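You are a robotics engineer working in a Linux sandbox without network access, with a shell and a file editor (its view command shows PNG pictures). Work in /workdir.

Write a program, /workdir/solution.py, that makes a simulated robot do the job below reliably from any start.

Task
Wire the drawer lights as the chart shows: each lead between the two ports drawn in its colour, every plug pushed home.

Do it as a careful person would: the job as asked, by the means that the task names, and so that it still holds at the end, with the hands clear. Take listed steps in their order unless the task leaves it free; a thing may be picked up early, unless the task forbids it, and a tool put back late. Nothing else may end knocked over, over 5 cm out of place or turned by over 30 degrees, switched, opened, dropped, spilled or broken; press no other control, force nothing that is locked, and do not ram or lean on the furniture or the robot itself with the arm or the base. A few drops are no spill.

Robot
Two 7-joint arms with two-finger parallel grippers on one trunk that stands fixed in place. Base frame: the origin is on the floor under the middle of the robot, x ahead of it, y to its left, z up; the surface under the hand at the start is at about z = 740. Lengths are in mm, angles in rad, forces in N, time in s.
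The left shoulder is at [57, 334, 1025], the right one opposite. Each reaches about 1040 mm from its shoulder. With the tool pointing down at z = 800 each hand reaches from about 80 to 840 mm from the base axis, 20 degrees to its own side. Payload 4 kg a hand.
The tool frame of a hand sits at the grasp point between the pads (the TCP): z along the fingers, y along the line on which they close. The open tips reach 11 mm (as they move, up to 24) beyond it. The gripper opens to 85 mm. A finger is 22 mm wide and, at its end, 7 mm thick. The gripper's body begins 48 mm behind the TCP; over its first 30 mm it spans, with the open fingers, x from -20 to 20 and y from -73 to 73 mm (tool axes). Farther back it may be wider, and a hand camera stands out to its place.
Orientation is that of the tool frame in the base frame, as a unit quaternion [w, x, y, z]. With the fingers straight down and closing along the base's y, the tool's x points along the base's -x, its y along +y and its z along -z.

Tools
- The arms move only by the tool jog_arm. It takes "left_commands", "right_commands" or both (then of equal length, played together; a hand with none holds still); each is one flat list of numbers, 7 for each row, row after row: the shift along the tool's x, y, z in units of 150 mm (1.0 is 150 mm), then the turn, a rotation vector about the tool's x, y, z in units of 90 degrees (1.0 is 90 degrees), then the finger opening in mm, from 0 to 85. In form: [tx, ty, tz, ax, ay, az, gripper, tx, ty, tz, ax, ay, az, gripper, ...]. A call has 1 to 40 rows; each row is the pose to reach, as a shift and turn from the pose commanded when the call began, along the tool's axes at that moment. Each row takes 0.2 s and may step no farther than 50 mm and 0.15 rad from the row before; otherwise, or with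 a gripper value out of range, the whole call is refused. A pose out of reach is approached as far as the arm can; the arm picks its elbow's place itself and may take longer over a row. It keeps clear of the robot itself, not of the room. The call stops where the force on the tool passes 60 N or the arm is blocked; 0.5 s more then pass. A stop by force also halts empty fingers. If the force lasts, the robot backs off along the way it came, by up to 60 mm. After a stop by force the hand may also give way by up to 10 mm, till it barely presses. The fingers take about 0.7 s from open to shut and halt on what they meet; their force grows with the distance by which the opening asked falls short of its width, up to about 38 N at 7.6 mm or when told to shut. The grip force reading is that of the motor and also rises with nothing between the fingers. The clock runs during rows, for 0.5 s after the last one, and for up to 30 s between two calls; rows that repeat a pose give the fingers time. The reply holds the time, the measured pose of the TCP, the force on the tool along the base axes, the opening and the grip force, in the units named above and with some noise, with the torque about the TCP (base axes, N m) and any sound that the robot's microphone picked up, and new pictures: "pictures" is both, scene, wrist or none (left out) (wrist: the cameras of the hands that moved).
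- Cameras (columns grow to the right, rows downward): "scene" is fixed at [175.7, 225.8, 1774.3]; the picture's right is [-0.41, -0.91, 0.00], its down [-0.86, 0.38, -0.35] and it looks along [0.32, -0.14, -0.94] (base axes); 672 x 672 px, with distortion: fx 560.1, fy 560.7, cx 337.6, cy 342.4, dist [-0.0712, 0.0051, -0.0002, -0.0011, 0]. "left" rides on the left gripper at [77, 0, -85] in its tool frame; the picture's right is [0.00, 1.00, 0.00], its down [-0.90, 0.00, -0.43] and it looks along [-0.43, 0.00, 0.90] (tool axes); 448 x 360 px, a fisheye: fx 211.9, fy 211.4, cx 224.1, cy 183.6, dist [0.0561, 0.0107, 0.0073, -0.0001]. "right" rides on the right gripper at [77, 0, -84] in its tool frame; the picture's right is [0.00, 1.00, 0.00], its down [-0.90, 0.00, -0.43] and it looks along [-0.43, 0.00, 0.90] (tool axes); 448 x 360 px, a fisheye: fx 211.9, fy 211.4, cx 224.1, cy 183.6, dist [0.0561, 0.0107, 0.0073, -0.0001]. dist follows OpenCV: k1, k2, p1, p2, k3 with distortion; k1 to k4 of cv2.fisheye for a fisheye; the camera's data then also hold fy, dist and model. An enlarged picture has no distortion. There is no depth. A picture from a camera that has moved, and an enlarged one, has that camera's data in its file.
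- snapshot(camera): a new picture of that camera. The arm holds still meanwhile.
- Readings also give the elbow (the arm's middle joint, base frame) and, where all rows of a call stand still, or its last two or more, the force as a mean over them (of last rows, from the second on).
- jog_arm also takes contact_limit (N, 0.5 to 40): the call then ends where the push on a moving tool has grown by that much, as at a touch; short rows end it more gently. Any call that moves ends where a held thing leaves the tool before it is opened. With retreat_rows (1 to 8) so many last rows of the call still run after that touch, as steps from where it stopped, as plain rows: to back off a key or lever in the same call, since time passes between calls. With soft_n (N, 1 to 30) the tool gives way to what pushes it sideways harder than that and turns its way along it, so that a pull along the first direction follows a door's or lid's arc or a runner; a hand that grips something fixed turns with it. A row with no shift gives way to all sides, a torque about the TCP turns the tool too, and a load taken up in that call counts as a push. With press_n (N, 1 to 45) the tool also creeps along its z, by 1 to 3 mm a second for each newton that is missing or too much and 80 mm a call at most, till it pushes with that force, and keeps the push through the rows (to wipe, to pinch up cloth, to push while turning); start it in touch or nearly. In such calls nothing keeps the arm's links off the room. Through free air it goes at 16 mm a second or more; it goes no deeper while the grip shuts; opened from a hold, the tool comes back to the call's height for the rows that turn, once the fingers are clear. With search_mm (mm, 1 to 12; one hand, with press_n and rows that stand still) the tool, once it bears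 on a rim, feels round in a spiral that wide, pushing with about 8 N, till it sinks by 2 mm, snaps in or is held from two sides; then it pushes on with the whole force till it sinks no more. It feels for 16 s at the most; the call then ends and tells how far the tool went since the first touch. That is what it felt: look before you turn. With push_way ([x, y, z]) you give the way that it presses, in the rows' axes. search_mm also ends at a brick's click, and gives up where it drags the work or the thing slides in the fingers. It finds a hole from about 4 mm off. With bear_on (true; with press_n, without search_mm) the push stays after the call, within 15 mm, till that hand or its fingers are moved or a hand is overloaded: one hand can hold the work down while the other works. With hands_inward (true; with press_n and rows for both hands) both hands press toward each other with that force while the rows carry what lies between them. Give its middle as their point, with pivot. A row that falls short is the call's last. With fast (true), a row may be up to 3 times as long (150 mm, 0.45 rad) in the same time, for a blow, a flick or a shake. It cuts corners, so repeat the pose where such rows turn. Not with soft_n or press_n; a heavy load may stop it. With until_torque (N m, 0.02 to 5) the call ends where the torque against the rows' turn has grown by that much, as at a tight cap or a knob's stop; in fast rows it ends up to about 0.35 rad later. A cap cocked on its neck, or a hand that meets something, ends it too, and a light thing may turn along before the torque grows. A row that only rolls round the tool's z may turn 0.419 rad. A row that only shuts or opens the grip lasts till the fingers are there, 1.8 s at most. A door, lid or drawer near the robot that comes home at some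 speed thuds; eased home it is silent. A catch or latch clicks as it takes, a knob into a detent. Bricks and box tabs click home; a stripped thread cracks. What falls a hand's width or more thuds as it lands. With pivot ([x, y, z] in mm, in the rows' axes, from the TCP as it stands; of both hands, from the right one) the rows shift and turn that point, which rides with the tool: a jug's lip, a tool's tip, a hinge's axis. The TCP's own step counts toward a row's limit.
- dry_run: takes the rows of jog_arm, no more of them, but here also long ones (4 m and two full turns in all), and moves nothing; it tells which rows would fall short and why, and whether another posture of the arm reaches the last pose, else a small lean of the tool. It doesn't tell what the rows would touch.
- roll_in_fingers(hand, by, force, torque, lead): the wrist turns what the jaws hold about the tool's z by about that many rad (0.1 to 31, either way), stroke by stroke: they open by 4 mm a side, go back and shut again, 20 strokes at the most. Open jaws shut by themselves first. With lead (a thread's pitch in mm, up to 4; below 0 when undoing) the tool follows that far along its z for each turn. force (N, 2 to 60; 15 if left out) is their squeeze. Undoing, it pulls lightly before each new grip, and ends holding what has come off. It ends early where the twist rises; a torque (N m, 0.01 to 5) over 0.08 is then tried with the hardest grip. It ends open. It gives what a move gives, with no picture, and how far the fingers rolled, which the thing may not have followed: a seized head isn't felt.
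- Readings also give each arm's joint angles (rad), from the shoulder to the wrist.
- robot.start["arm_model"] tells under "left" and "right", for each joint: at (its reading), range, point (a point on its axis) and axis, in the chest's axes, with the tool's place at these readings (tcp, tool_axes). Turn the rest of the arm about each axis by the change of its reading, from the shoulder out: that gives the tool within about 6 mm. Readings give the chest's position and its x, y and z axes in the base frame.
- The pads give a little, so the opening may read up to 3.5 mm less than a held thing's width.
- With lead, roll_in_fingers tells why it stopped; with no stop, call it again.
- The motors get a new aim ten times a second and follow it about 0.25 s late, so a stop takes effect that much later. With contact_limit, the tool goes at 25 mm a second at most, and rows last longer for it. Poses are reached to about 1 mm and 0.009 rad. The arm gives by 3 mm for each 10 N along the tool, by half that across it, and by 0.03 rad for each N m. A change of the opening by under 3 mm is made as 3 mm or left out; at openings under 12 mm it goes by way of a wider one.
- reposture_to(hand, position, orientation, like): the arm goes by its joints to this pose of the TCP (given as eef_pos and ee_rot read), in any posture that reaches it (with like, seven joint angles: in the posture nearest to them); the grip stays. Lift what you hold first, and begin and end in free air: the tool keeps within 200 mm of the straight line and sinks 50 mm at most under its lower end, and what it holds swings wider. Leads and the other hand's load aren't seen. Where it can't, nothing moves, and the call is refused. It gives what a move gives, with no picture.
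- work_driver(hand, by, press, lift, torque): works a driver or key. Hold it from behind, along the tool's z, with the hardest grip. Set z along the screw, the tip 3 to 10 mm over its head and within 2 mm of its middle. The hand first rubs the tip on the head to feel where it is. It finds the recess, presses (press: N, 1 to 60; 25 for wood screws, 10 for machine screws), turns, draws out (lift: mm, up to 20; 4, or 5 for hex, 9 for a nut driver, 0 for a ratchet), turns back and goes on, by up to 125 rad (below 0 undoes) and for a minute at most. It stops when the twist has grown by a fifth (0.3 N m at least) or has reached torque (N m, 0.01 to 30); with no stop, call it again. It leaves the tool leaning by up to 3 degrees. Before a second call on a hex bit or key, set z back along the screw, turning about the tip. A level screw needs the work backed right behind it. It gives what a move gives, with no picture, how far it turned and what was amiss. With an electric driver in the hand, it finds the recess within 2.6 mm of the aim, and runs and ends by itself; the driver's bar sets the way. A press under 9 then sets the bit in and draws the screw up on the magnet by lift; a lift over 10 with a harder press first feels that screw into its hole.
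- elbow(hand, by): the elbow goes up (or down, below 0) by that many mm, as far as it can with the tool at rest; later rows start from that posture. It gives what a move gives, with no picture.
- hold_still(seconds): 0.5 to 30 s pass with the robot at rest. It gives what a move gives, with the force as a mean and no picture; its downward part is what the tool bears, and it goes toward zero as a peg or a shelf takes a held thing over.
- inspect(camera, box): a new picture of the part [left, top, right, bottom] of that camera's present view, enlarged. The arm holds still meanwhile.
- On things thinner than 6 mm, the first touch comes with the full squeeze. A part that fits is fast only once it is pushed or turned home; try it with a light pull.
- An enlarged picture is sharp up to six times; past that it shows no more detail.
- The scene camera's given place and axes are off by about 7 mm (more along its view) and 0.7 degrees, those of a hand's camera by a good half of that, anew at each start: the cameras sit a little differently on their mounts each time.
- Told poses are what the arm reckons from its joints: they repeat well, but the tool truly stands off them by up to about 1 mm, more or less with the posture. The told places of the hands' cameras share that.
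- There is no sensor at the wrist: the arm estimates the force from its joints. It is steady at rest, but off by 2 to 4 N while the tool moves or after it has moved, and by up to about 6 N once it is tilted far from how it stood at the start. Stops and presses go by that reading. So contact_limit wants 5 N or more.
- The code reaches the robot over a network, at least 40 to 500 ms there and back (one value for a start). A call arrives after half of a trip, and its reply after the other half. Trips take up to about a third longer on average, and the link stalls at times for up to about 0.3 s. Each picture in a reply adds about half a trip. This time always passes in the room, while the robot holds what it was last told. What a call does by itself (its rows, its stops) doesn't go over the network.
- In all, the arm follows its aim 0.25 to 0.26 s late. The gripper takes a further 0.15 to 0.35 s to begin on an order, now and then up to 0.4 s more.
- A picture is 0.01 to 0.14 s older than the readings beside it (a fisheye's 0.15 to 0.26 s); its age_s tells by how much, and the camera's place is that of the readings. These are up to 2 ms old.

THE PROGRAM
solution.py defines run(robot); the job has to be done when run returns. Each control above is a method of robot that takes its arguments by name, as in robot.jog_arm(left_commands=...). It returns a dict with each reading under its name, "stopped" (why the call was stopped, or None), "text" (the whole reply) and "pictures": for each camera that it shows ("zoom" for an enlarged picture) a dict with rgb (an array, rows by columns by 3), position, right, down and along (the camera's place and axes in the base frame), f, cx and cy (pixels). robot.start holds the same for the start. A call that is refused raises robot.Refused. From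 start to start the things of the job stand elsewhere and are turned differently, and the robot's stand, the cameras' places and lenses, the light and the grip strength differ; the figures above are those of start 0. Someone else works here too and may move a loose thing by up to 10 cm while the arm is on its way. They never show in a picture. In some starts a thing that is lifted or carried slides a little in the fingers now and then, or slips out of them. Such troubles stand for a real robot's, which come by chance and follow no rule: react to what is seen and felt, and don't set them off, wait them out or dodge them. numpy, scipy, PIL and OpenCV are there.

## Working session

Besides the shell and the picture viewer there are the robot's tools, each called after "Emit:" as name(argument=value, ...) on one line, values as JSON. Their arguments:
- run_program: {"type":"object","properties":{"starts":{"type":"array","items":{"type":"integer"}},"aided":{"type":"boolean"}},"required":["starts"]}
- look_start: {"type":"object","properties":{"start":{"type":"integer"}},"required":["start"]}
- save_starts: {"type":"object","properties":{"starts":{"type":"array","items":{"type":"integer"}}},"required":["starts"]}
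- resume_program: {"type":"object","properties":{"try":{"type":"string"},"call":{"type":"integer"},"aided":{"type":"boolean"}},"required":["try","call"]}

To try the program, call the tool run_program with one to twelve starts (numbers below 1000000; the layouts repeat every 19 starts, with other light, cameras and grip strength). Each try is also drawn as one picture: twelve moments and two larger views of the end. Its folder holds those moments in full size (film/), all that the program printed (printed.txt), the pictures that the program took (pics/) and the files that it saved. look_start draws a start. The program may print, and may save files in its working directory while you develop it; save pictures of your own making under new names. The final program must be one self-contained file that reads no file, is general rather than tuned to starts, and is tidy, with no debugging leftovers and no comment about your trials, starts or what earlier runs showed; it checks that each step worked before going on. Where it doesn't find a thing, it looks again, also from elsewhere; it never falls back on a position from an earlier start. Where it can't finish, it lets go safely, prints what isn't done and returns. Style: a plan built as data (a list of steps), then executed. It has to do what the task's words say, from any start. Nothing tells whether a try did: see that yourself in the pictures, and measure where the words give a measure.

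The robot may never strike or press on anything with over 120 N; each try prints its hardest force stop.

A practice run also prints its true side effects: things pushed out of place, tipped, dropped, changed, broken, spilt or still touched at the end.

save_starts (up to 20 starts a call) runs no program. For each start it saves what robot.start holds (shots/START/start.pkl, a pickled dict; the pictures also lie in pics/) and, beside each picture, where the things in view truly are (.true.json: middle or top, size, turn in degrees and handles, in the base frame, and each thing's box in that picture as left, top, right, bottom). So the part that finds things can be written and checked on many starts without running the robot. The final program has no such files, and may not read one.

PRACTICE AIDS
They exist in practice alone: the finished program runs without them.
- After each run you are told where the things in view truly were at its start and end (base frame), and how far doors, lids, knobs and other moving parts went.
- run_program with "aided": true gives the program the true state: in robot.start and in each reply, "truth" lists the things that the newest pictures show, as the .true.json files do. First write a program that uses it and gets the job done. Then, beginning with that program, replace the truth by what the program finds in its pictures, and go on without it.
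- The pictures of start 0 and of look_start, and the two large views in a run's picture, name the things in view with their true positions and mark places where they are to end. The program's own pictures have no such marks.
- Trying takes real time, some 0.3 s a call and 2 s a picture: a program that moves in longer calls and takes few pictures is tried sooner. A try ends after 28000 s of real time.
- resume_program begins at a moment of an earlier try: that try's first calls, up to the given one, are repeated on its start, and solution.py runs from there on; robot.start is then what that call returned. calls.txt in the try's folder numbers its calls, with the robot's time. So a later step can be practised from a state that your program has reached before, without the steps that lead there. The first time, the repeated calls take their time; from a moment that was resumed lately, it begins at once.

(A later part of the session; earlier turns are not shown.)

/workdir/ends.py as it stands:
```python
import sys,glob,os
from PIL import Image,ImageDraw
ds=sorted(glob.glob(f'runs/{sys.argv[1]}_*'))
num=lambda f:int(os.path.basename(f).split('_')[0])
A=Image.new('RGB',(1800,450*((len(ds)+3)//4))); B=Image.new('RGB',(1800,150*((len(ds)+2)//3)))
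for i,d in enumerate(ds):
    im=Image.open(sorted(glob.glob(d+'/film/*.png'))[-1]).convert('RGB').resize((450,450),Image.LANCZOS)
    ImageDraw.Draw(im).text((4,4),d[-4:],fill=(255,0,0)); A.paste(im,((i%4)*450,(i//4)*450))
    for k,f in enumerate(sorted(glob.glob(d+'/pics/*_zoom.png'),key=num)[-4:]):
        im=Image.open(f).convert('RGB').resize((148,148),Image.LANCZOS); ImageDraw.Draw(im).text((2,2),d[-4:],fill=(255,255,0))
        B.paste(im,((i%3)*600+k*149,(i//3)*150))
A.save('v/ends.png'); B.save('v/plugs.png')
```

View /workdir/v/ends.png

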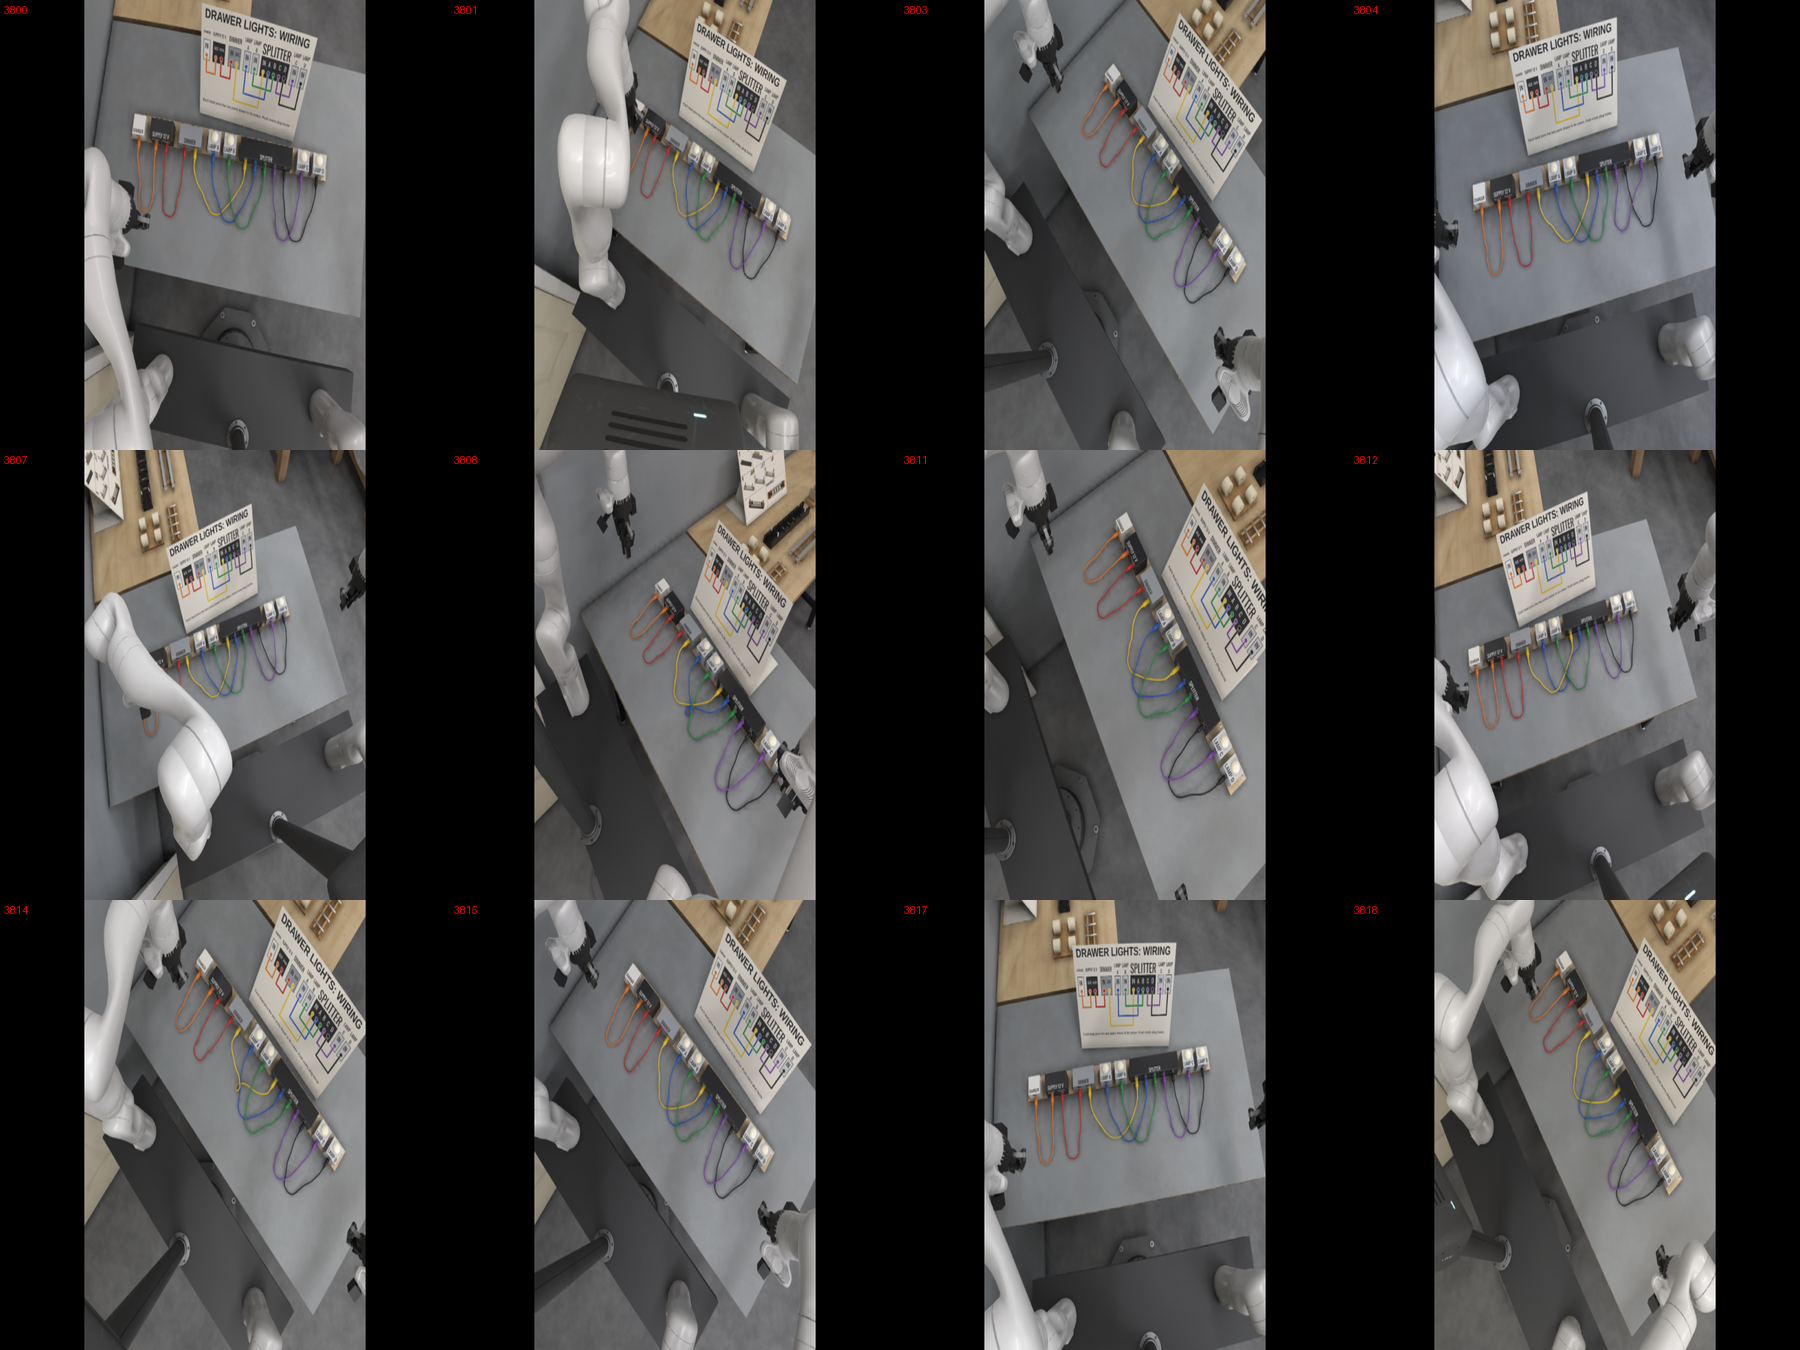

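View /workdir/v/plugs.png

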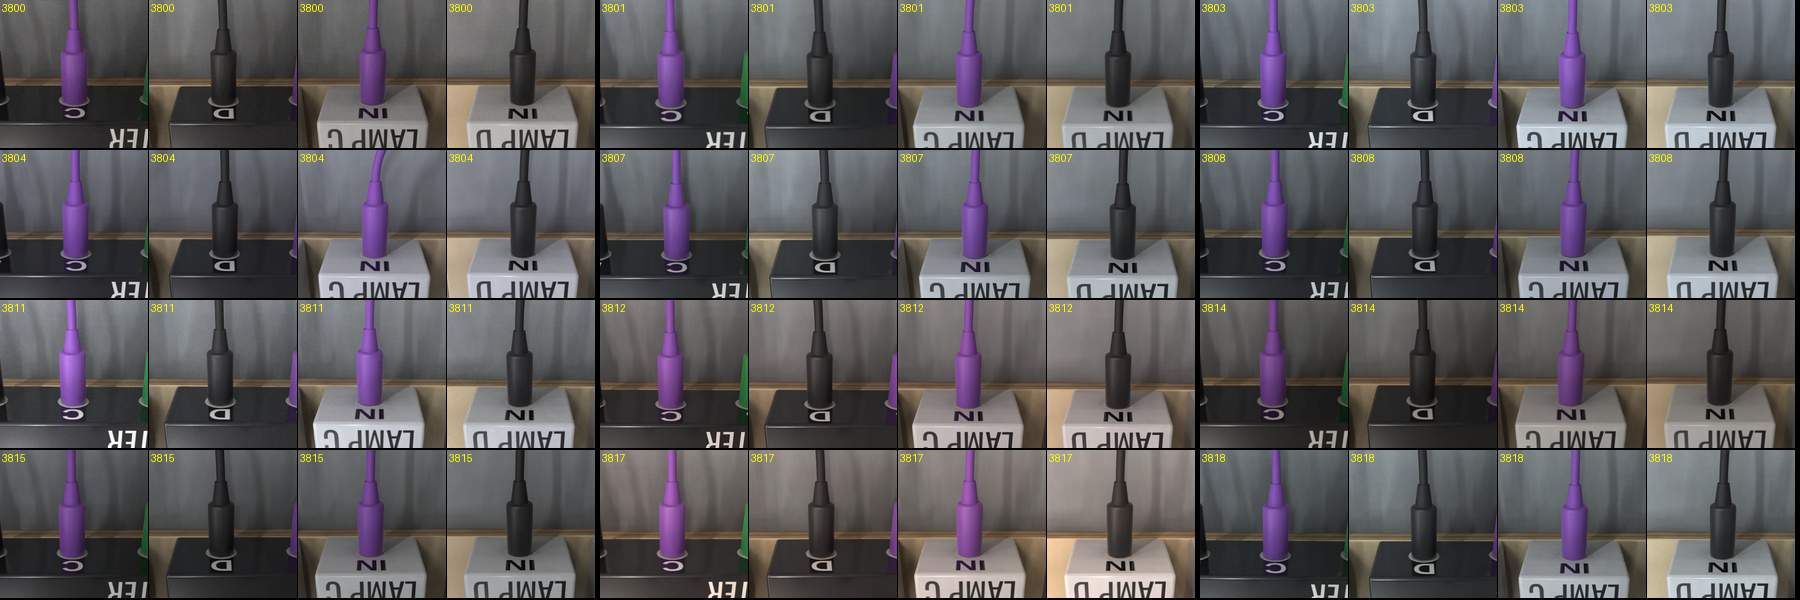

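Emit:
run_program(starts=[3802,3805,3806,3809,3810,3813,3816,3826,3830,3849])

```text
start 3802: the program ran to its end; ended at 1577 s after 759 calls; force stops 0; side effects: none; picture: runs/049_start3802/film.png
truly, at the start (base frame, mm): orange lead middle [336.0, 185.0, 743.0]; orange plug middle [444.0, 198.0, 746.0], turned -95.0 degrees; orange plug middle [440.0, 153.0, 746.0], turned -95.0 degrees; red lead middle [453.0, 453.0, 743.0]; red plug middle [553.0, 497.0, 746.0], turned -78.0 degrees; red plug middle [562.0, 452.0, 746.0], turned -78.0 degrees; yellow lead middle [421.0, -101.0, 743.0]; yellow plug middle [499.0, -25.0, 746.0], turned -58.0 degrees; yellow plug middle [523.0, -64.0, 746.0], turned -58.0 degrees; blue lead middle [336.0, 359.0, 743.0]; blue plug middle [442.0, 333.0, 746.0], turned -116.0 degrees; blue plug middle [422.0, 292.0, 746.0], turned -116.0 degrees; green lead middle [364.0, -229.0, 743.0]; green plug middle [472.0, -208.0, 746.0], turned -92.0 degrees; green plug middle [470.0, -256.0, 746.0], turned -87.0 degrees; purple lead middle [373.0, 72.0, 743.0]
truly, at the end (base frame, mm): orange lead middle [488.0, 439.0, 756.0]; orange plug middle [592.0, 475.0, 774.0], turned -90.0 degrees; orange plug middle [592.0, 400.0, 774.0], turned -90.0 degrees; red lead middle [488.0, 319.0, 755.0]; red plug middle [592.0, 355.0, 774.0], turned -90.0 degrees; red plug middle [592.0, 275.0, 774.0], turned -90.0 degrees; yellow lead middle [501.0, 122.0, 755.0]; yellow plug middle [592.0, 229.0, 774.0], turned -89.0 degrees; yellow plug middle [592.0, 15.0, 774.0], turned -91.0 degrees; blue lead middle [495.0, 63.0, 756.0]; blue plug middle [592.0, 152.0, 774.0], turned -89.0 degrees; blue plug middle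 [592.0, -27.0, 774.0], turned -91.0 degrees; green lead middle [493.0, 10.0, 756.0]; green plug middle [592.0, 85.0, 774.0], turned -90.0 degrees; green plug middle [592.0, -69.0, 774.0], turned -90.0 degrees; purple lead middle [489.0, -170.0, 756.0]
All leads are wired.

start 3805: the program ran to its end; ended at 1901 s after 859 calls; force stops 0; side effects: none; picture: runs/049_start3805/film.png
truly, at the start (base frame, mm): orange lead middle [542.0, 171.0, 743.0]; orange plug middle [647.0, 142.0, 746.0], turned -118.0 degrees; orange plug middle [626.0, 101.0, 746.0], turned -118.0 degrees; red lead middle [391.0, 361.0, 742.0]; red plug middle [499.0, 379.0, 746.0], turned -93.0 degrees; red plug middle [496.0, 333.0, 746.0], turned -93.0 degrees; yellow lead middle [459.0, -114.0, 744.0]; yellow plug middle [546.0, -42.0, 747.0], turned -59.0 degrees; yellow plug middle [560.0, -86.0, 747.0], turned -59.0 degrees; blue lead middle [411.0, 230.0, 743.0]; blue plug middle [507.0, 283.0, 746.0], turned -74.0 degrees; blue plug middle [519.0, 239.0, 746.0], turned -74.0 degrees; green lead middle [427.0, -209.0, 743.0]; green plug middle [533.0, -237.0, 746.0], turned -117.0 degrees; green plug middle [512.0, -278.0, 746.0], turned -117.0 degrees; purple lead middle [550.0, -51.0, 743.0]
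truly, at the end (base frame, mm): orange lead middle [587.0, 387.0, 756.0]; orange plug middle [692.0, 425.0, 773.0], turned -90.0 degrees; orange plug middle [692.0, 350.0, 774.0], turned -90.0 degrees; red lead middle [587.0, 268.0, 755.0]; red plug middle [692.0, 305.0, 774.0], turned -90.0 degrees; red plug middle [692.0, 225.0, 774.0], turned -90.0 degrees; yellow lead middle [601.0, 72.0, 755.0]; yellow plug middle [692.0, 179.0, 774.0], turned -89.0 degrees; yellow plug middle [692.0, -35.0, 774.0], turned -91.0 degrees; blue lead middle [595.0, 14.0, 755.0]; blue plug middle [692.0, 102.0, 774.0], turned -89.0 degrees; blue plug middle [692.0, -77.0, 774.0], turned -90.0 degrees; green lead middle [592.0, -44.0, 756.0]; green plug middle [692.0, 35.0, 774.0], turned -90.0 degrees; green plug middle [692.0, -119.0, 774.0], turned -90.0 degrees; purple lead middle [588.0, -217.0, 756.0]
the second black plug: the black plug has shifted in the fingers
the first green plug: the green plug has shifted in the fingers
the first green plug: the green plug has shifted in the fingers
All leads are wired.

start 3806: the program ran to its end; ended at 1636 s after 737 calls; force stops 0; side effects: none; picture: runs/049_start3806/film.png
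truly, at the start (base frame, mm): orange lead middle [395.0, 67.0, 743.0]; orange plug middle [493.0, 114.0, 746.0], turned -76.0 degrees; orange plug middle [505.0, 70.0, 746.0], turned -76.0 degrees; red lead middle [296.0, 316.0, 744.0]; red plug middle [405.0, 323.0, 746.0], turned -99.0 degrees; red plug middle [399.0, 278.0, 747.0], turned -99.0 degrees; yellow lead middle [312.0, -74.0, 744.0]; yellow plug middle [422.0, -84.0, 746.0], turned -108.0 degrees; yellow plug middle [401.0, -139.0, 746.0], turned -113.0 degrees; blue lead middle [376.0, 273.0, 743.0]; blue plug middle [485.0, 279.0, 746.0], turned -99.0 degrees; blue plug middle [478.0, 234.0, 746.0], turned -99.0 degrees; green lead middle [394.0, -354.0, 743.0]; green plug middle [500.0, -327.0, 746.0], turned -88.0 degrees; green plug middle [502.0, -373.0, 746.0], turned -88.0 degrees; purple lead middle [274.0, -73.0, 746.0]
truly, at the end (base frame, mm): orange lead middle [438.0, 340.0, 755.0]; orange plug middle [542.0, 375.0, 774.0], turned -90.0 degrees; orange plug middle [542.0, 300.0, 773.0], turned -90.0 degrees; red lead middle [437.0, 213.0, 755.0]; red plug middle [542.0, 255.0, 774.0], turned -90.0 degrees; red plug middle [542.0, 175.0, 774.0], turned -90.0 degrees; yellow lead middle [451.0, 22.0, 755.0]; yellow plug middle [542.0, 130.0, 774.0], turned -89.0 degrees; yellow plug middle [542.0, -85.0, 774.0], turned -91.0 degrees; blue lead middle [446.0, -36.0, 755.0]; blue plug middle [542.0, 52.0, 774.0], turned -89.0 degrees; blue plug middle [542.0, -127.0, 774.0], turned -90.0 degrees; green lead middle [443.0, -92.0, 755.0]; green plug middle [542.0, -15.0, 774.0], turned -90.0 degrees; green plug middle [542.0, -169.0, 774.0], turned -90.0 degrees; purple lead middle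 [440.0, -270.0, 757.0]
All leads are wired.

start 3809: the program ran to its end; ended at 1780 s after 741 calls; force stops 0; side effects: none; picture: runs/049_start3809/film.png
truly, at the start (base frame, mm): orange lead middle [318.0, 174.0, 744.0]; orange plug middle [420.0, 171.0, 747.0], turned -106.0 degrees; orange plug middle [425.0, 142.0, 746.0], turned -98.0 degrees; red lead middle [307.0, 399.0, 743.0]; red plug middle [417.0, 408.0, 746.0], turned -97.0 degrees; red plug middle [411.0, 362.0, 746.0], turned -97.0 degrees; yellow lead middle [394.0, -31.0, 743.0]; yellow plug middle [493.0, -77.0, 746.0], turned -126.0 degrees; yellow plug middle [466.0, -114.0, 746.0], turned -126.0 degrees; blue lead middle [347.0, 225.0, 744.0]; blue plug middle [448.0, 270.0, 746.0], turned -76.0 degrees; blue plug middle [455.0, 229.0, 746.0], turned -77.0 degrees; green lead middle [421.0, -248.0, 743.0]; green plug middle [529.0, -276.0, 746.0], turned -124.0 degrees; green plug middle [504.0, -314.0, 746.0], turned -124.0 degrees; purple lead middle [442.0, 89.0, 743.0]
truly, at the end (base frame, mm): orange lead middle [488.0, 390.0, 755.0]; orange plug middle [592.0, 425.0, 774.0], turned -90.0 degrees; orange plug middle [592.0, 350.0, 774.0], turned -90.0 degrees; red lead middle [488.0, 268.0, 754.0]; red plug middle [592.0, 305.0, 774.0], turned -90.0 degrees; red plug middle [592.0, 225.0, 774.0], turned -90.0 degrees; yellow lead middle [501.0, 72.0, 755.0]; yellow plug middle [592.0, 179.0, 774.0], turned -89.0 degrees; yellow plug middle [592.0, -35.0, 774.0], turned -91.0 degrees; blue lead middle [495.0, 12.0, 755.0]; blue plug middle [592.0, 102.0, 774.0], turned -90.0 degrees; blue plug middle [591.0, -77.0, 774.0], turned -91.0 degrees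; green lead middle [492.0, -47.0, 756.0]; green plug middle [592.0, 35.0, 774.0], turned -90.0 degrees; green plug middle [592.0, -119.0, 773.0], turned -90.0 degrees; purple lead middle [489.0, -226.0, 756.0]
All leads are wired.

start 3810: the program ran to its end; ended at 1506 s after 742 calls; force stops 0; side effects: none; picture: runs/049_start3810/film.png
truly, at the start (base frame, mm): orange lead middle [551.0, 267.0, 743.0]; orange plug middle [660.0, 277.0, 746.0], turned -97.0 degrees; orange plug middle [655.0, 232.0, 746.0], turned -97.0 degrees; red lead middle [435.0, 456.0, 743.0]; red plug middle [541.0, 487.0, 746.0], turned -86.0 degrees; red plug middle [543.0, 441.0, 746.0], turned -86.0 degrees; yellow lead middle [456.0, 29.0, 743.0]; yellow plug middle [562.0, 53.0, 746.0], turned -89.0 degrees; yellow plug middle [563.0, 7.0, 747.0], turned -89.0 degrees; blue lead middle [522.0, 348.0, 743.0]; blue plug middle [621.0, 395.0, 746.0], turned -77.0 degrees; blue plug middle [631.0, 350.0, 746.0], turned -77.0 degrees; green lead middle [526.0, -233.0, 743.0]; green plug middle [630.0, -199.0, 746.0], turned -84.0 degrees; green plug middle [635.0, -245.0, 746.0], turned -84.0 degrees; purple lead middle [469.0, 219.0, 743.0]
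truly, at the end (base frame, mm): orange lead middle [588.0, 489.0, 755.0]; orange plug middle [692.0, 525.0, 774.0], turned -90.0 degrees; orange plug middle [692.0, 450.0, 773.0], turned -90.0 degrees; red lead middle [588.0, 368.0, 754.0]; red plug middle [692.0, 405.0, 774.0], turned -90.0 degrees; red plug middle [692.0, 325.0, 773.0], turned -90.0 degrees; yellow lead middle [601.0, 172.0, 756.0]; yellow plug middle [692.0, 279.0, 774.0], turned -89.0 degrees; yellow plug middle [692.0, 65.0, 774.0], turned -90.0 degrees; blue lead middle [595.0, 113.0, 756.0]; blue plug middle [692.0, 202.0, 774.0], turned -90.0 degrees; blue plug middle [692.0, 23.0, 774.0], turned -90.0 degrees; green lead middle [592.0, 58.0, 756.0]; green plug middle [692.0, 135.0, 773.0], turned -90.0 degrees; green plug middle [692.0, -19.0, 774.0], turned -90.0 degrees; purple lead middle [589.0, -121.0, 756.0]
All leads are wired.

start 3813: the program ran to its end; ended at 1685 s after 721 calls; force stops 0; side effects: none; picture: runs/049_start3813/film.png
truly, at the start (base frame, mm): orange lead middle [442.0, 98.0, 743.0]; orange plug middle [539.0, 148.0, 746.0], turned -75.0 degrees; orange plug middle [551.0, 104.0, 746.0], turned -75.0 degrees; red lead middle [481.0, 388.0, 743.0]; red plug middle [590.0, 396.0, 746.0], turned -98.0 degrees; red plug middle [584.0, 351.0, 746.0], turned -98.0 degrees; yellow lead middle [505.0, -78.0, 743.0]; yellow plug middle [604.0, -125.0, 746.0], turned -128.0 degrees; yellow plug middle [576.0, -162.0, 746.0], turned -128.0 degrees; blue lead middle [412.0, 228.0, 743.0]; blue plug middle [514.0, 267.0, 746.0], turned -81.0 degrees; blue plug middle [521.0, 221.0, 746.0], turned -81.0 degrees; green lead middle [375.0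, -352.0, 743.0]; green plug middle [474.0, -306.0, 746.0], turned -77.0 degrees; green plug middle [484.0, -351.0, 746.0], turned -77.0 degrees; purple lead middle [499.0, 12.0, 743.0]
truly, at the end (base frame, mm): orange lead middle [538.0, 339.0, 756.0]; orange plug middle [642.0, 375.0, 774.0], turned -90.0 degrees; orange plug middle [642.0, 300.0, 774.0], turned -90.0 degrees; red lead middle [538.0, 219.0, 753.0]; red plug middle [642.0, 255.0, 774.0], turned -90.0 degrees; red plug middle [642.0, 175.0, 774.0], turned -90.0 degrees; yellow lead middle [551.0, 22.0, 755.0]; yellow plug middle [642.0, 129.0, 774.0], turned -89.0 degrees; yellow plug middle [642.0, -85.0, 774.0], turned -91.0 degrees; blue lead middle [545.0, -37.0, 756.0]; blue plug middle [642.0, 51.0, 774.0], turned -89.0 degrees; blue plug middle [642.0, -127.0, 774.0], turned -91.0 degrees; green lead middle [542.0, -90.0, 756.0]; green plug middle [642.0, -15.0, 774.0], turned -90.0 degrees; green plug middle [642.0, -169.0, 774.0], turned -91.0 degrees; purple lead middle [539.0, -271.0, 756.0]
All leads are wired.

start 3816: the program ran to its end; ended at 1354 s after 701 calls; force stops 0; side effects: none; picture: runs/049_start3816/film.png
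truly, at the start (base frame, mm): orange lead middle [484.0, 293.0, 745.0]; orange plug middle [595.0, 294.0, 746.0], turned -97.0 degrees; orange plug middle [582.0, 251.0, 747.0], turned -100.0 degrees; red lead middle [336.0, 467.0, 742.0]; red plug middle [439.0, 504.0, 746.0], turned -82.0 degrees; red plug middle [445.0, 458.0, 746.0], turned -82.0 degrees; yellow lead middle [441.0, 72.0, 743.0]; yellow plug middle [549.0, 56.0, 746.0], turned -111.0 degrees; yellow plug middle [532.0, 13.0, 746.0], turned -111.0 degrees; blue lead middle [483.0, 365.0, 743.0]; blue plug middle [579.0, 421.0, 746.0], turned -69.0 degrees; blue plug middle [590.0, 375.0, 746.0], turned -76.0 degrees; green lead middle [511.0, -239.0, 743.0]; green plug middle [583.0, -156.0, 746.0], turned -53.0 degrees; green plug middle [610.0, -193.0, 746.0], turned -53.0 degrees; purple lead middle [504.0, 222.0, 744.0]
truly, at the end (base frame, mm): orange lead middle [538.0, 484.0, 756.0]; orange plug middle [642.0, 525.0, 773.0], turned -90.0 degrees; orange plug middle [642.0, 450.0, 774.0], turned -90.0 degrees; red lead middle [538.0, 367.0, 756.0]; red plug middle [642.0, 405.0, 774.0], turned -90.0 degrees; red plug middle [642.0, 325.0, 774.0], turned -90.0 degrees; yellow lead middle [551.0, 172.0, 755.0]; yellow plug middle [642.0, 279.0, 774.0], turned -89.0 degrees; yellow plug middle [642.0, 65.0, 774.0], turned -91.0 degrees; blue lead middle [545.0, 114.0, 756.0]; blue plug middle [642.0, 202.0, 774.0], turned -89.0 degrees; blue plug middle [642.0, 23.0, 773.0], turned -90.0 degrees; green lead middle [543.0, 58.0, 755.0]; green plug middle [642.0, 135.0, 774.0], turned -90.0 degrees; green plug middle [642.0, -19.0, 774.0], turned -90.0 degrees; purple lead middle [539.0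, -123.0, 757.0]
All leads are wired.

start 3826: the program ran to its end; ended at 1663 s after 742 calls; force stops 0; side effects: none; picture: runs/049_start3826/film.png
truly, at the start (base frame, mm): orange lead middle [400.0, 241.0, 743.0]; orange plug middle [506.0, 260.0, 746.0], turned -88.0 degrees; orange plug middle [508.0, 214.0, 746.0], turned -88.0 degrees; red lead middle [303.0, 451.0, 743.0]; red plug middle [346.0, 550.0, 746.0], turned -39.0 degrees; red plug middle [392.0, 521.0, 746.0], turned -41.0 degrees; yellow lead middle [305.0, -1.0, 743.0]; yellow plug middle [412.0, 24.0, 746.0], turned -89.0 degrees; yellow plug middle [413.0, -22.0, 746.0], turned -89.0 degrees; blue lead middle [318.0, 381.0, 744.0]; blue plug middle [421.0, 328.0, 746.0], turned -124.0 degrees; blue plug middle [390.0, 314.0, 746.0], turned -114.0 degrees; green lead middle [402.0, -258.0, 743.0]; green plug middle [494.0, -200.0, 746.0], turned -70.0 degrees; green plug middle [510.0, -243.0, 746.0], turned -70.0 degrees; purple lead middle [339.0, 161.0, 743.0]
truly, at the end (base frame, mm): orange lead middle [438.0, 493.0, 756.0]; orange plug middle [542.0, 525.0, 774.0], turned -90.0 degrees; orange plug middle [542.0, 450.0, 774.0], turned -90.0 degrees; red lead middle [440.0, 364.0, 759.0]; red plug middle [542.0, 405.0, 774.0], turned 90.0 degrees; red plug middle [542.0, 325.0, 774.0], turned 90.0 degrees; yellow lead middle [451.0, 172.0, 755.0]; yellow plug middle [542.0, 280.0, 774.0], turned -89.0 degrees; yellow plug middle [542.0, 65.0, 773.0], turned -90.0 degrees; blue lead middle [445.0, 112.0, 756.0]; blue plug middle [542.0, 202.0, 774.0], turned -89.0 degrees; blue plug middle [542.0, 23.0, 774.0], turned -91.0 degrees; green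 lead middle [442.0, 60.0, 756.0]; green plug middle [542.0, 135.0, 774.0], turned -90.0 degrees; green plug middle [541.0, -19.0, 773.0], turned -90.0 degrees; purple lead middle [439.0, -118.0, 756.0]
All leads are wired.

start 3830: the program ran to its end; ended at 1716 s after 838 calls; force stops 0; side effects: none; picture: runs/049_start3830/film.png
truly, at the start (base frame, mm): orange lead middle [550.0, 182.0, 744.0]; orange plug middle [653.0, 218.0, 746.0], turned -83.0 degrees; orange plug middle [660.0, 175.0, 746.0], turned -85.0 degrees; red lead middle [476.0, 434.0, 743.0]; red plug middle [581.0, 465.0, 746.0], turned -86.0 degrees; red plug middle [585.0, 419.0, 746.0], turned -86.0 degrees; yellow lead middle [522.0, 3.0, 743.0]; yellow plug middle [628.0, 32.0, 746.0], turned -87.0 degrees; yellow plug middle [630.0, -14.0, 746.0], turned -87.0 degrees; blue lead middle [482.0, 296.0, 743.0]; blue plug middle [591.0, 308.0, 746.0], turned -96.0 degrees; blue plug middle [586.0, 263.0, 746.0], turned -96.0 degrees; green lead middle [504.0, -256.0, 745.0]; green plug middle [616.0, -282.0, 746.0], turned -114.0 degrees; green plug middle [576.0, -337.0, 746.0], turned -122.0 degrees; purple lead middle [539.0, 137.0, 744.0]
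truly, at the end (base frame, mm): orange lead middle [588.0, 439.0, 755.0]; orange plug middle [692.0, 475.0, 774.0], turned -90.0 degrees; orange plug middle [692.0, 400.0, 774.0], turned -90.0 degrees; red lead middle [588.0, 318.0, 755.0]; red plug middle [692.0, 355.0, 774.0], turned -90.0 degrees; red plug middle [692.0, 275.0, 774.0], turned -90.0 degrees; yellow lead middle [601.0, 122.0, 756.0]; yellow plug middle [692.0, 230.0, 774.0], turned -89.0 degrees; yellow plug middle [692.0, 15.0, 774.0], turned -91.0 degrees; blue lead middle [595.0, 64.0, 756.0]; blue plug middle [692.0, 152.0, 774.0], turned -89.0 degrees; blue plug middle [692.0, -27.0, 773.0], turned -90.0 degrees; green lead middle [592.0, 7.0, 756.0]; green plug middle [692.0, 85.0, 773.0], turned -90.0 degrees; green plug middle [691.0, -69.0, 773.0], turned -90.0 degrees; purple lead middle [588.0, -168.0, 764.0]
the first black plug: no black plug lies where it was seen
the first black plug: no black plug lies where it was seen
the first black plug: the lead had to be moved to a better place first
All leads are wired.

start 3849: the program ran to its end; ended at 1649 s after 802 calls; force stops 0; side effects: none; picture: runs/049_start3849/film.png
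truly, at the start (base frame, mm): orange lead middle [550.0, 182.0, 744.0]; orange plug middle [653.0, 218.0, 746.0], turned -83.0 degrees; orange plug middle [660.0, 175.0, 746.0], turned -85.0 degrees; red lead middle [477.0, 434.0, 743.0]; red plug middle [582.0, 465.0, 746.0], turned -86.0 degrees; red plug middle [585.0, 419.0, 746.0], turned -86.0 degrees; yellow lead middle [522.0, 3.0, 743.0]; yellow plug middle [628.0, 31.0, 746.0], turned -87.0 degrees; yellow plug middle [630.0, -15.0, 746.0], turned -87.0 degrees; blue lead middle [483.0, 296.0, 743.0]; blue plug middle [591.0, 308.0, 746.0], turned -96.0 degrees; blue plug middle [586.0, 262.0, 746.0], turned -96.0 degrees; green lead middle [504.0, -256.0, 745.0]; green plug middle [616.0, -282.0, 746.0], turned -114.0 degrees; green plug middle [576.0, -337.0, 746.0], turned -122.0 degrees; purple lead middle [539.0, 136.0, 744.0]
truly, at the end (base frame, mm): orange lead middle [588.0, 439.0, 755.0]; orange plug middle [692.0, 475.0, 774.0], turned -90.0 degrees; orange plug middle [692.0, 400.0, 773.0], turned -90.0 degrees; red lead middle [588.0, 318.0, 754.0]; red plug middle [692.0, 355.0, 774.0], turned -90.0 degrees; red plug middle [692.0, 275.0, 773.0], turned -90.0 degrees; yellow lead middle [601.0, 122.0, 755.0]; yellow plug middle [692.0, 229.0, 774.0], turned -89.0 degrees; yellow plug middle [692.0, 15.0, 773.0], turned -90.0 degrees; blue lead middle [595.0, 64.0, 756.0]; blue plug middle [692.0, 152.0, 774.0], turned -90.0 degrees; blue plug middle [692.0, -27.0, 774.0], turned -90.0 degrees; green lead middle [592.0, 6.0, 756.0]; green plug middle [692.0, 85.0, 774.0], turned -90.0 degrees; green plug middle [692.0, -69.0, 774.0], turned -90.0 degrees; purple lead middle [589.0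, -169.0, 756.0]
making room for the black lead: the fingers shut to 6 mm, not on the green plug alone
making room for the black lead: the green plug has shifted in the fingers
the first black plug: the lead had to be moved to a better place first
All leads are wired.
```

```bash
cd /workdir && python ends.py 049; md5sum solution.py runs/049_start3849/solution.py runs/048_start3800/solution.py; grep -n "#" solution.py | cut -c1-170 | grep -v -- "-----" | head -50
```

```text
34aaee8733cf161f58e4abb732f6756e  solution.py
34aaee8733cf161f58e4abb732f6756e  runs/049_start3849/solution.py
34aaee8733cf161f58e4abb732f6756e  runs/048_start3800/solution.py
24:PORT_HEIGHT = 34.0                    # of the ports over the table
25:RING_RADIUS = 7.7                     # a port is a dark hole in a pale ring
26:BOARD_EDGE, TABLE_DEPTH = 10.0, 335.0    # how far before the ports the rail's board and the table end
27:TABLE_END = 185.0                     # the table goes on at least this far beyond the outer ports
28:LOOP = 195.0                          # a wired lead hangs over the table up to this far before the ports
29:BARREL, PIN_TIP, TAIL_END = 13.1, 21.6, -23.6    # a plug, along its axis from the middle of its barrel
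31:LEG = 186.0                           # from either plug of a lead to the bend in its middle
32:PINCH = 14.0                          # the opening with which the fingers go round a cable
146:    WRIST = 310.0                  # from the TCP back to the middle of the wrist
147:    REACH = (265.0, 700.0)         # comfortable distances from the shoulder to the wrist
392:        self.ports = []           # from left to right
393:        self.wired = set()        # numbers of the ports that hold their plug
740:# Rows (along, radius, normal along, normal outward) on the surface of the barrel and of the tail.
813:FINGERTIP = 24.0          # how far the nearly shut fingers reach beyond the TCP
815:NARROW = 20.0             # the opening with which the fingers go round a plug
816:EMPTY = 0.7               # shut fingers that read less than this hold nothing
817:GRIP_BACK = 3.0           # the fingers take the barrel this far behind its middle
818:LIFT = 80.0               # heights of the TCP over the table: at which a picked plug is measured,
819:CARRY = 130.0             # at which it passes over the wired leads,
820:STANDING = 230.0          # at which a lead that is held by its bend stands on the table,
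821:LANDING = 320.0           # at which one that is held by a plug does,
822:HOIST = 450.0             # and at which the whole lead hangs clear
823:SNAG = 12.0               # a pull that shows that a lead is caught
825:GIVE = 0.55               # mm by which the arm gives for each N of a push
826:PUSHES = ((14.0, -5.0), (20.0, 1.2), (27.0, 1.5), (34.0, 3.0), (42.0, 3.0))    # force, least depth of the pin for it
827:AIMS = ((0, 1), (0, 2.8), (0, -0.8), (0, -2.6), (0, 4.6), (1.5, 1), (-1.5, 1))    # left of and over the hole
829:Grasp = namedtuple("Grasp", "arm yaw pitch roll")    # roll: the lean that the hand needs at the port
1056:LEASH = 290.0             # a plug may lie this far from the port in which its lead is plugged
1057:PATIENCE = 2              # what has failed so often is tried in another way
1058:HANG = 70.0               # the free plug of a hoisted lead hangs this far behind the held one
1059:# A lead that is let down comes to lie in a U.  Points of it: ahead of and beside the held plug, and their weight.
1062:USUAL_TIP = np.array([-PIN_TIP - GRIP_BACK, 0.0, FINGERTIP - 4.0])    # of a held plug, in the frame of the tool
1064:# A move takes a plug, or a place on its cable, along a way: to the port of that number, or else to a clear place.
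1087:        self.crowd = 2.0 * ndimage.gaussian_filter(counts, 4.0)    # about 1 on a single cable
1299:        self.holes = {}           # arm name: the ports that this arm's camera saw
1300:        self.order = []           # the leads, in the order in which they are wired
1301:        self.loose = []           # the loose plugs, as last seen
1302:        self.cables = {colour: np.zeros((0, 3)) for colour in COLOURS}    # points that each lead covers
1303:        self.earlier = dict(self.cables)                                  # the same, before a lead went to its port
1304:        self.snags = Counter()    # how often each lead was held back
1305:        self.tangles = Counter()  # how often each lead took another along
1306:        self.hooks = Counter()    # how often each lead was found hooked into another
1307:        self.riders = []          # a lead that was taken along, once for each try to draw it out
1308:        self.failures = []        # plugs and places on cables that could not be taken
1309:        self.doubtful = set()     # ports at which a push was broken off
1310:        self.in_hand = None       # the colour of the lead that was taken last
1311:        self.laid = Plug(None, np.zeros(3), UP)    # where a lead was put down last
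1477:HOME_GAP = 1.0            # a plug that seems to stand out farther than this is not home
```

View /workdir/v/ends.png

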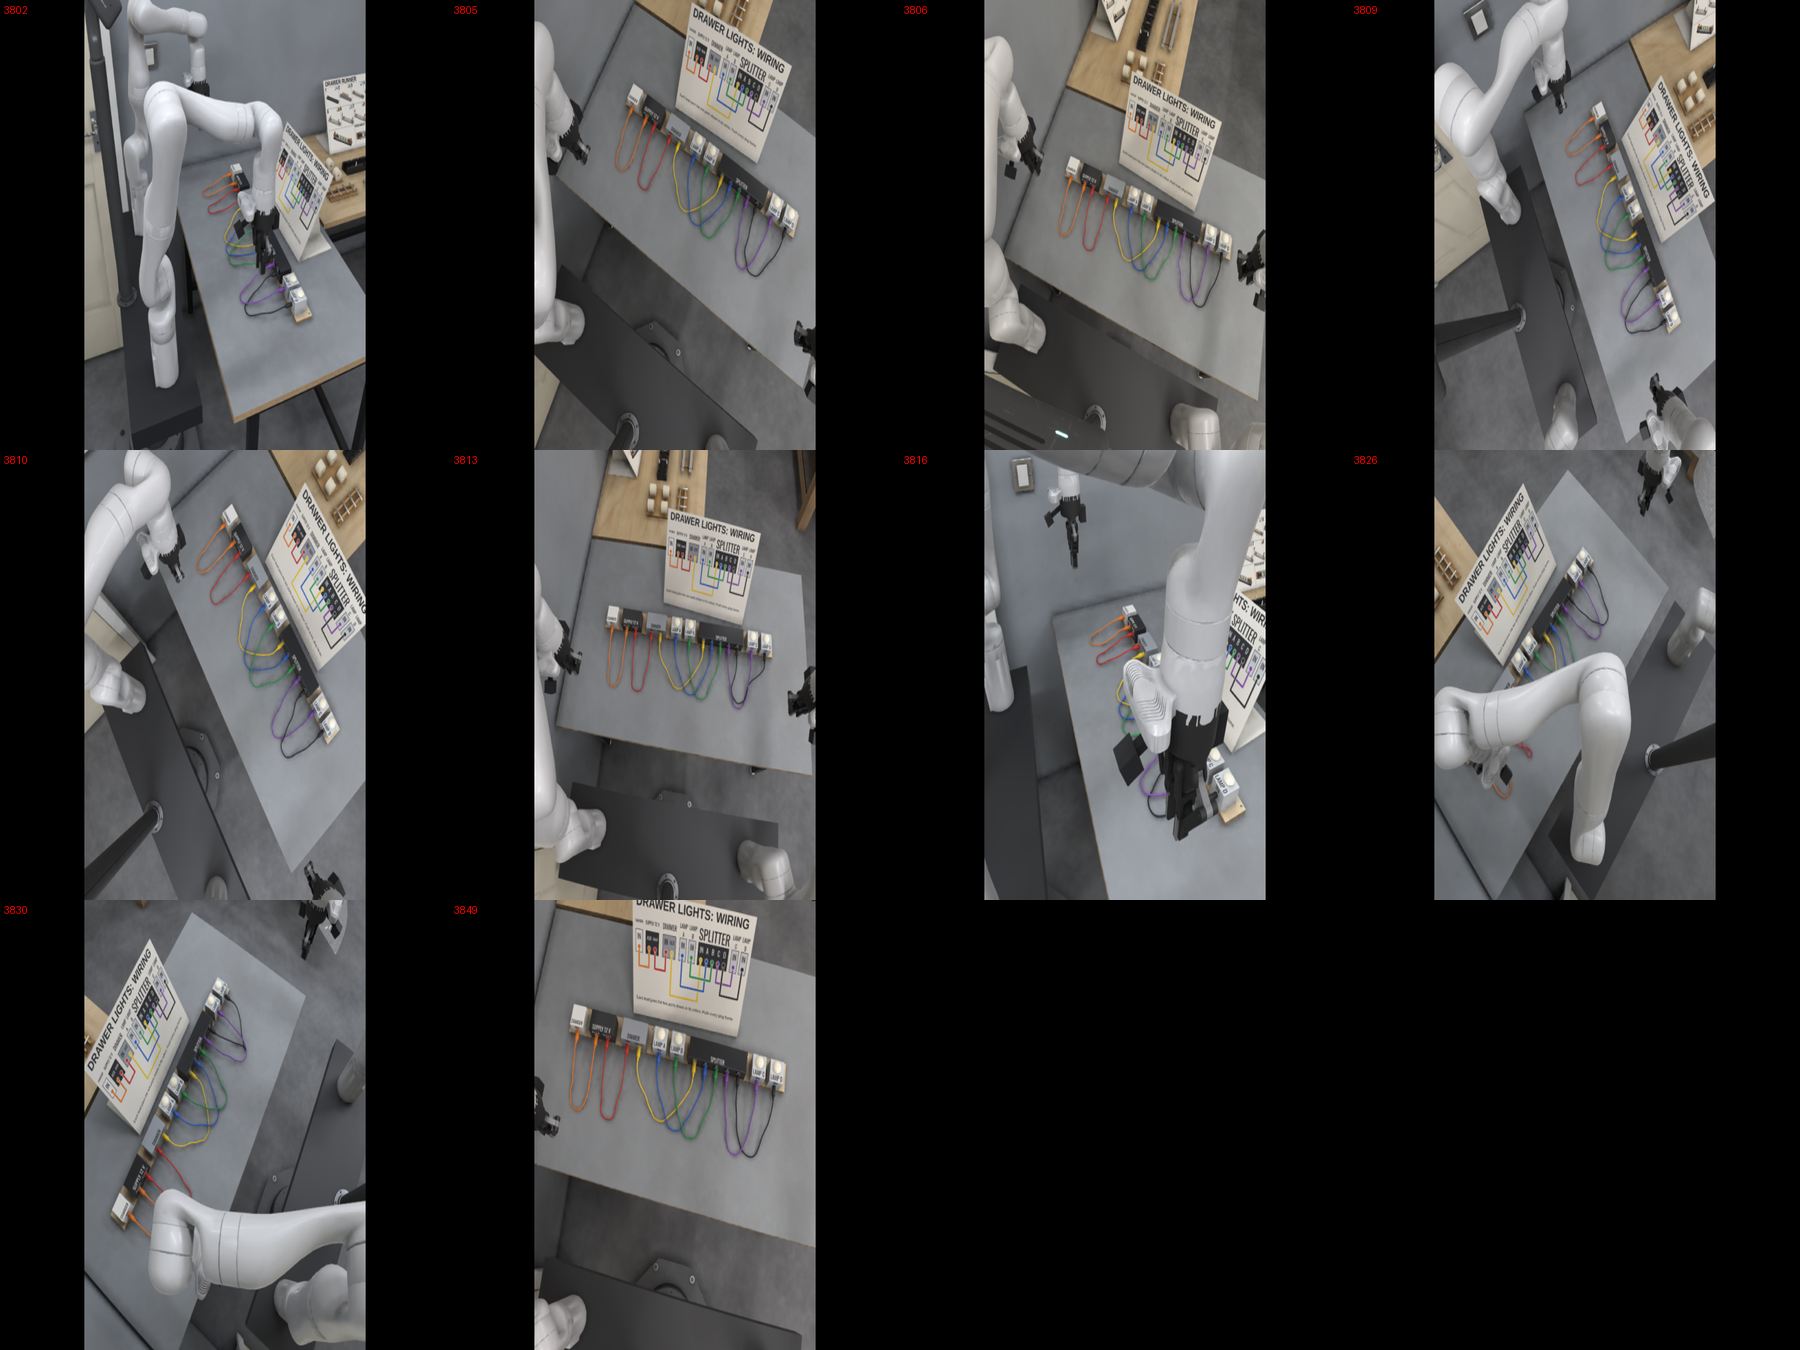

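View /workdir/v/plugs.png

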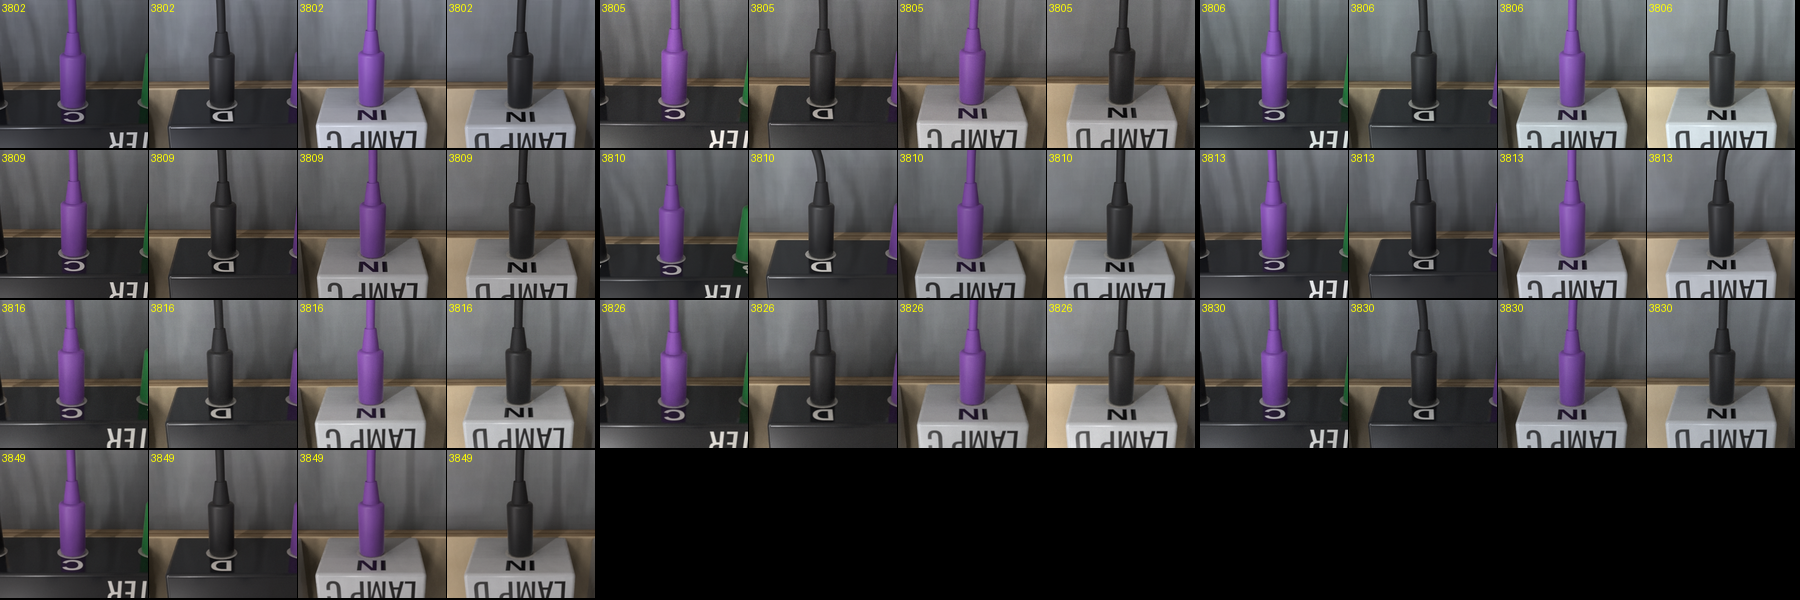

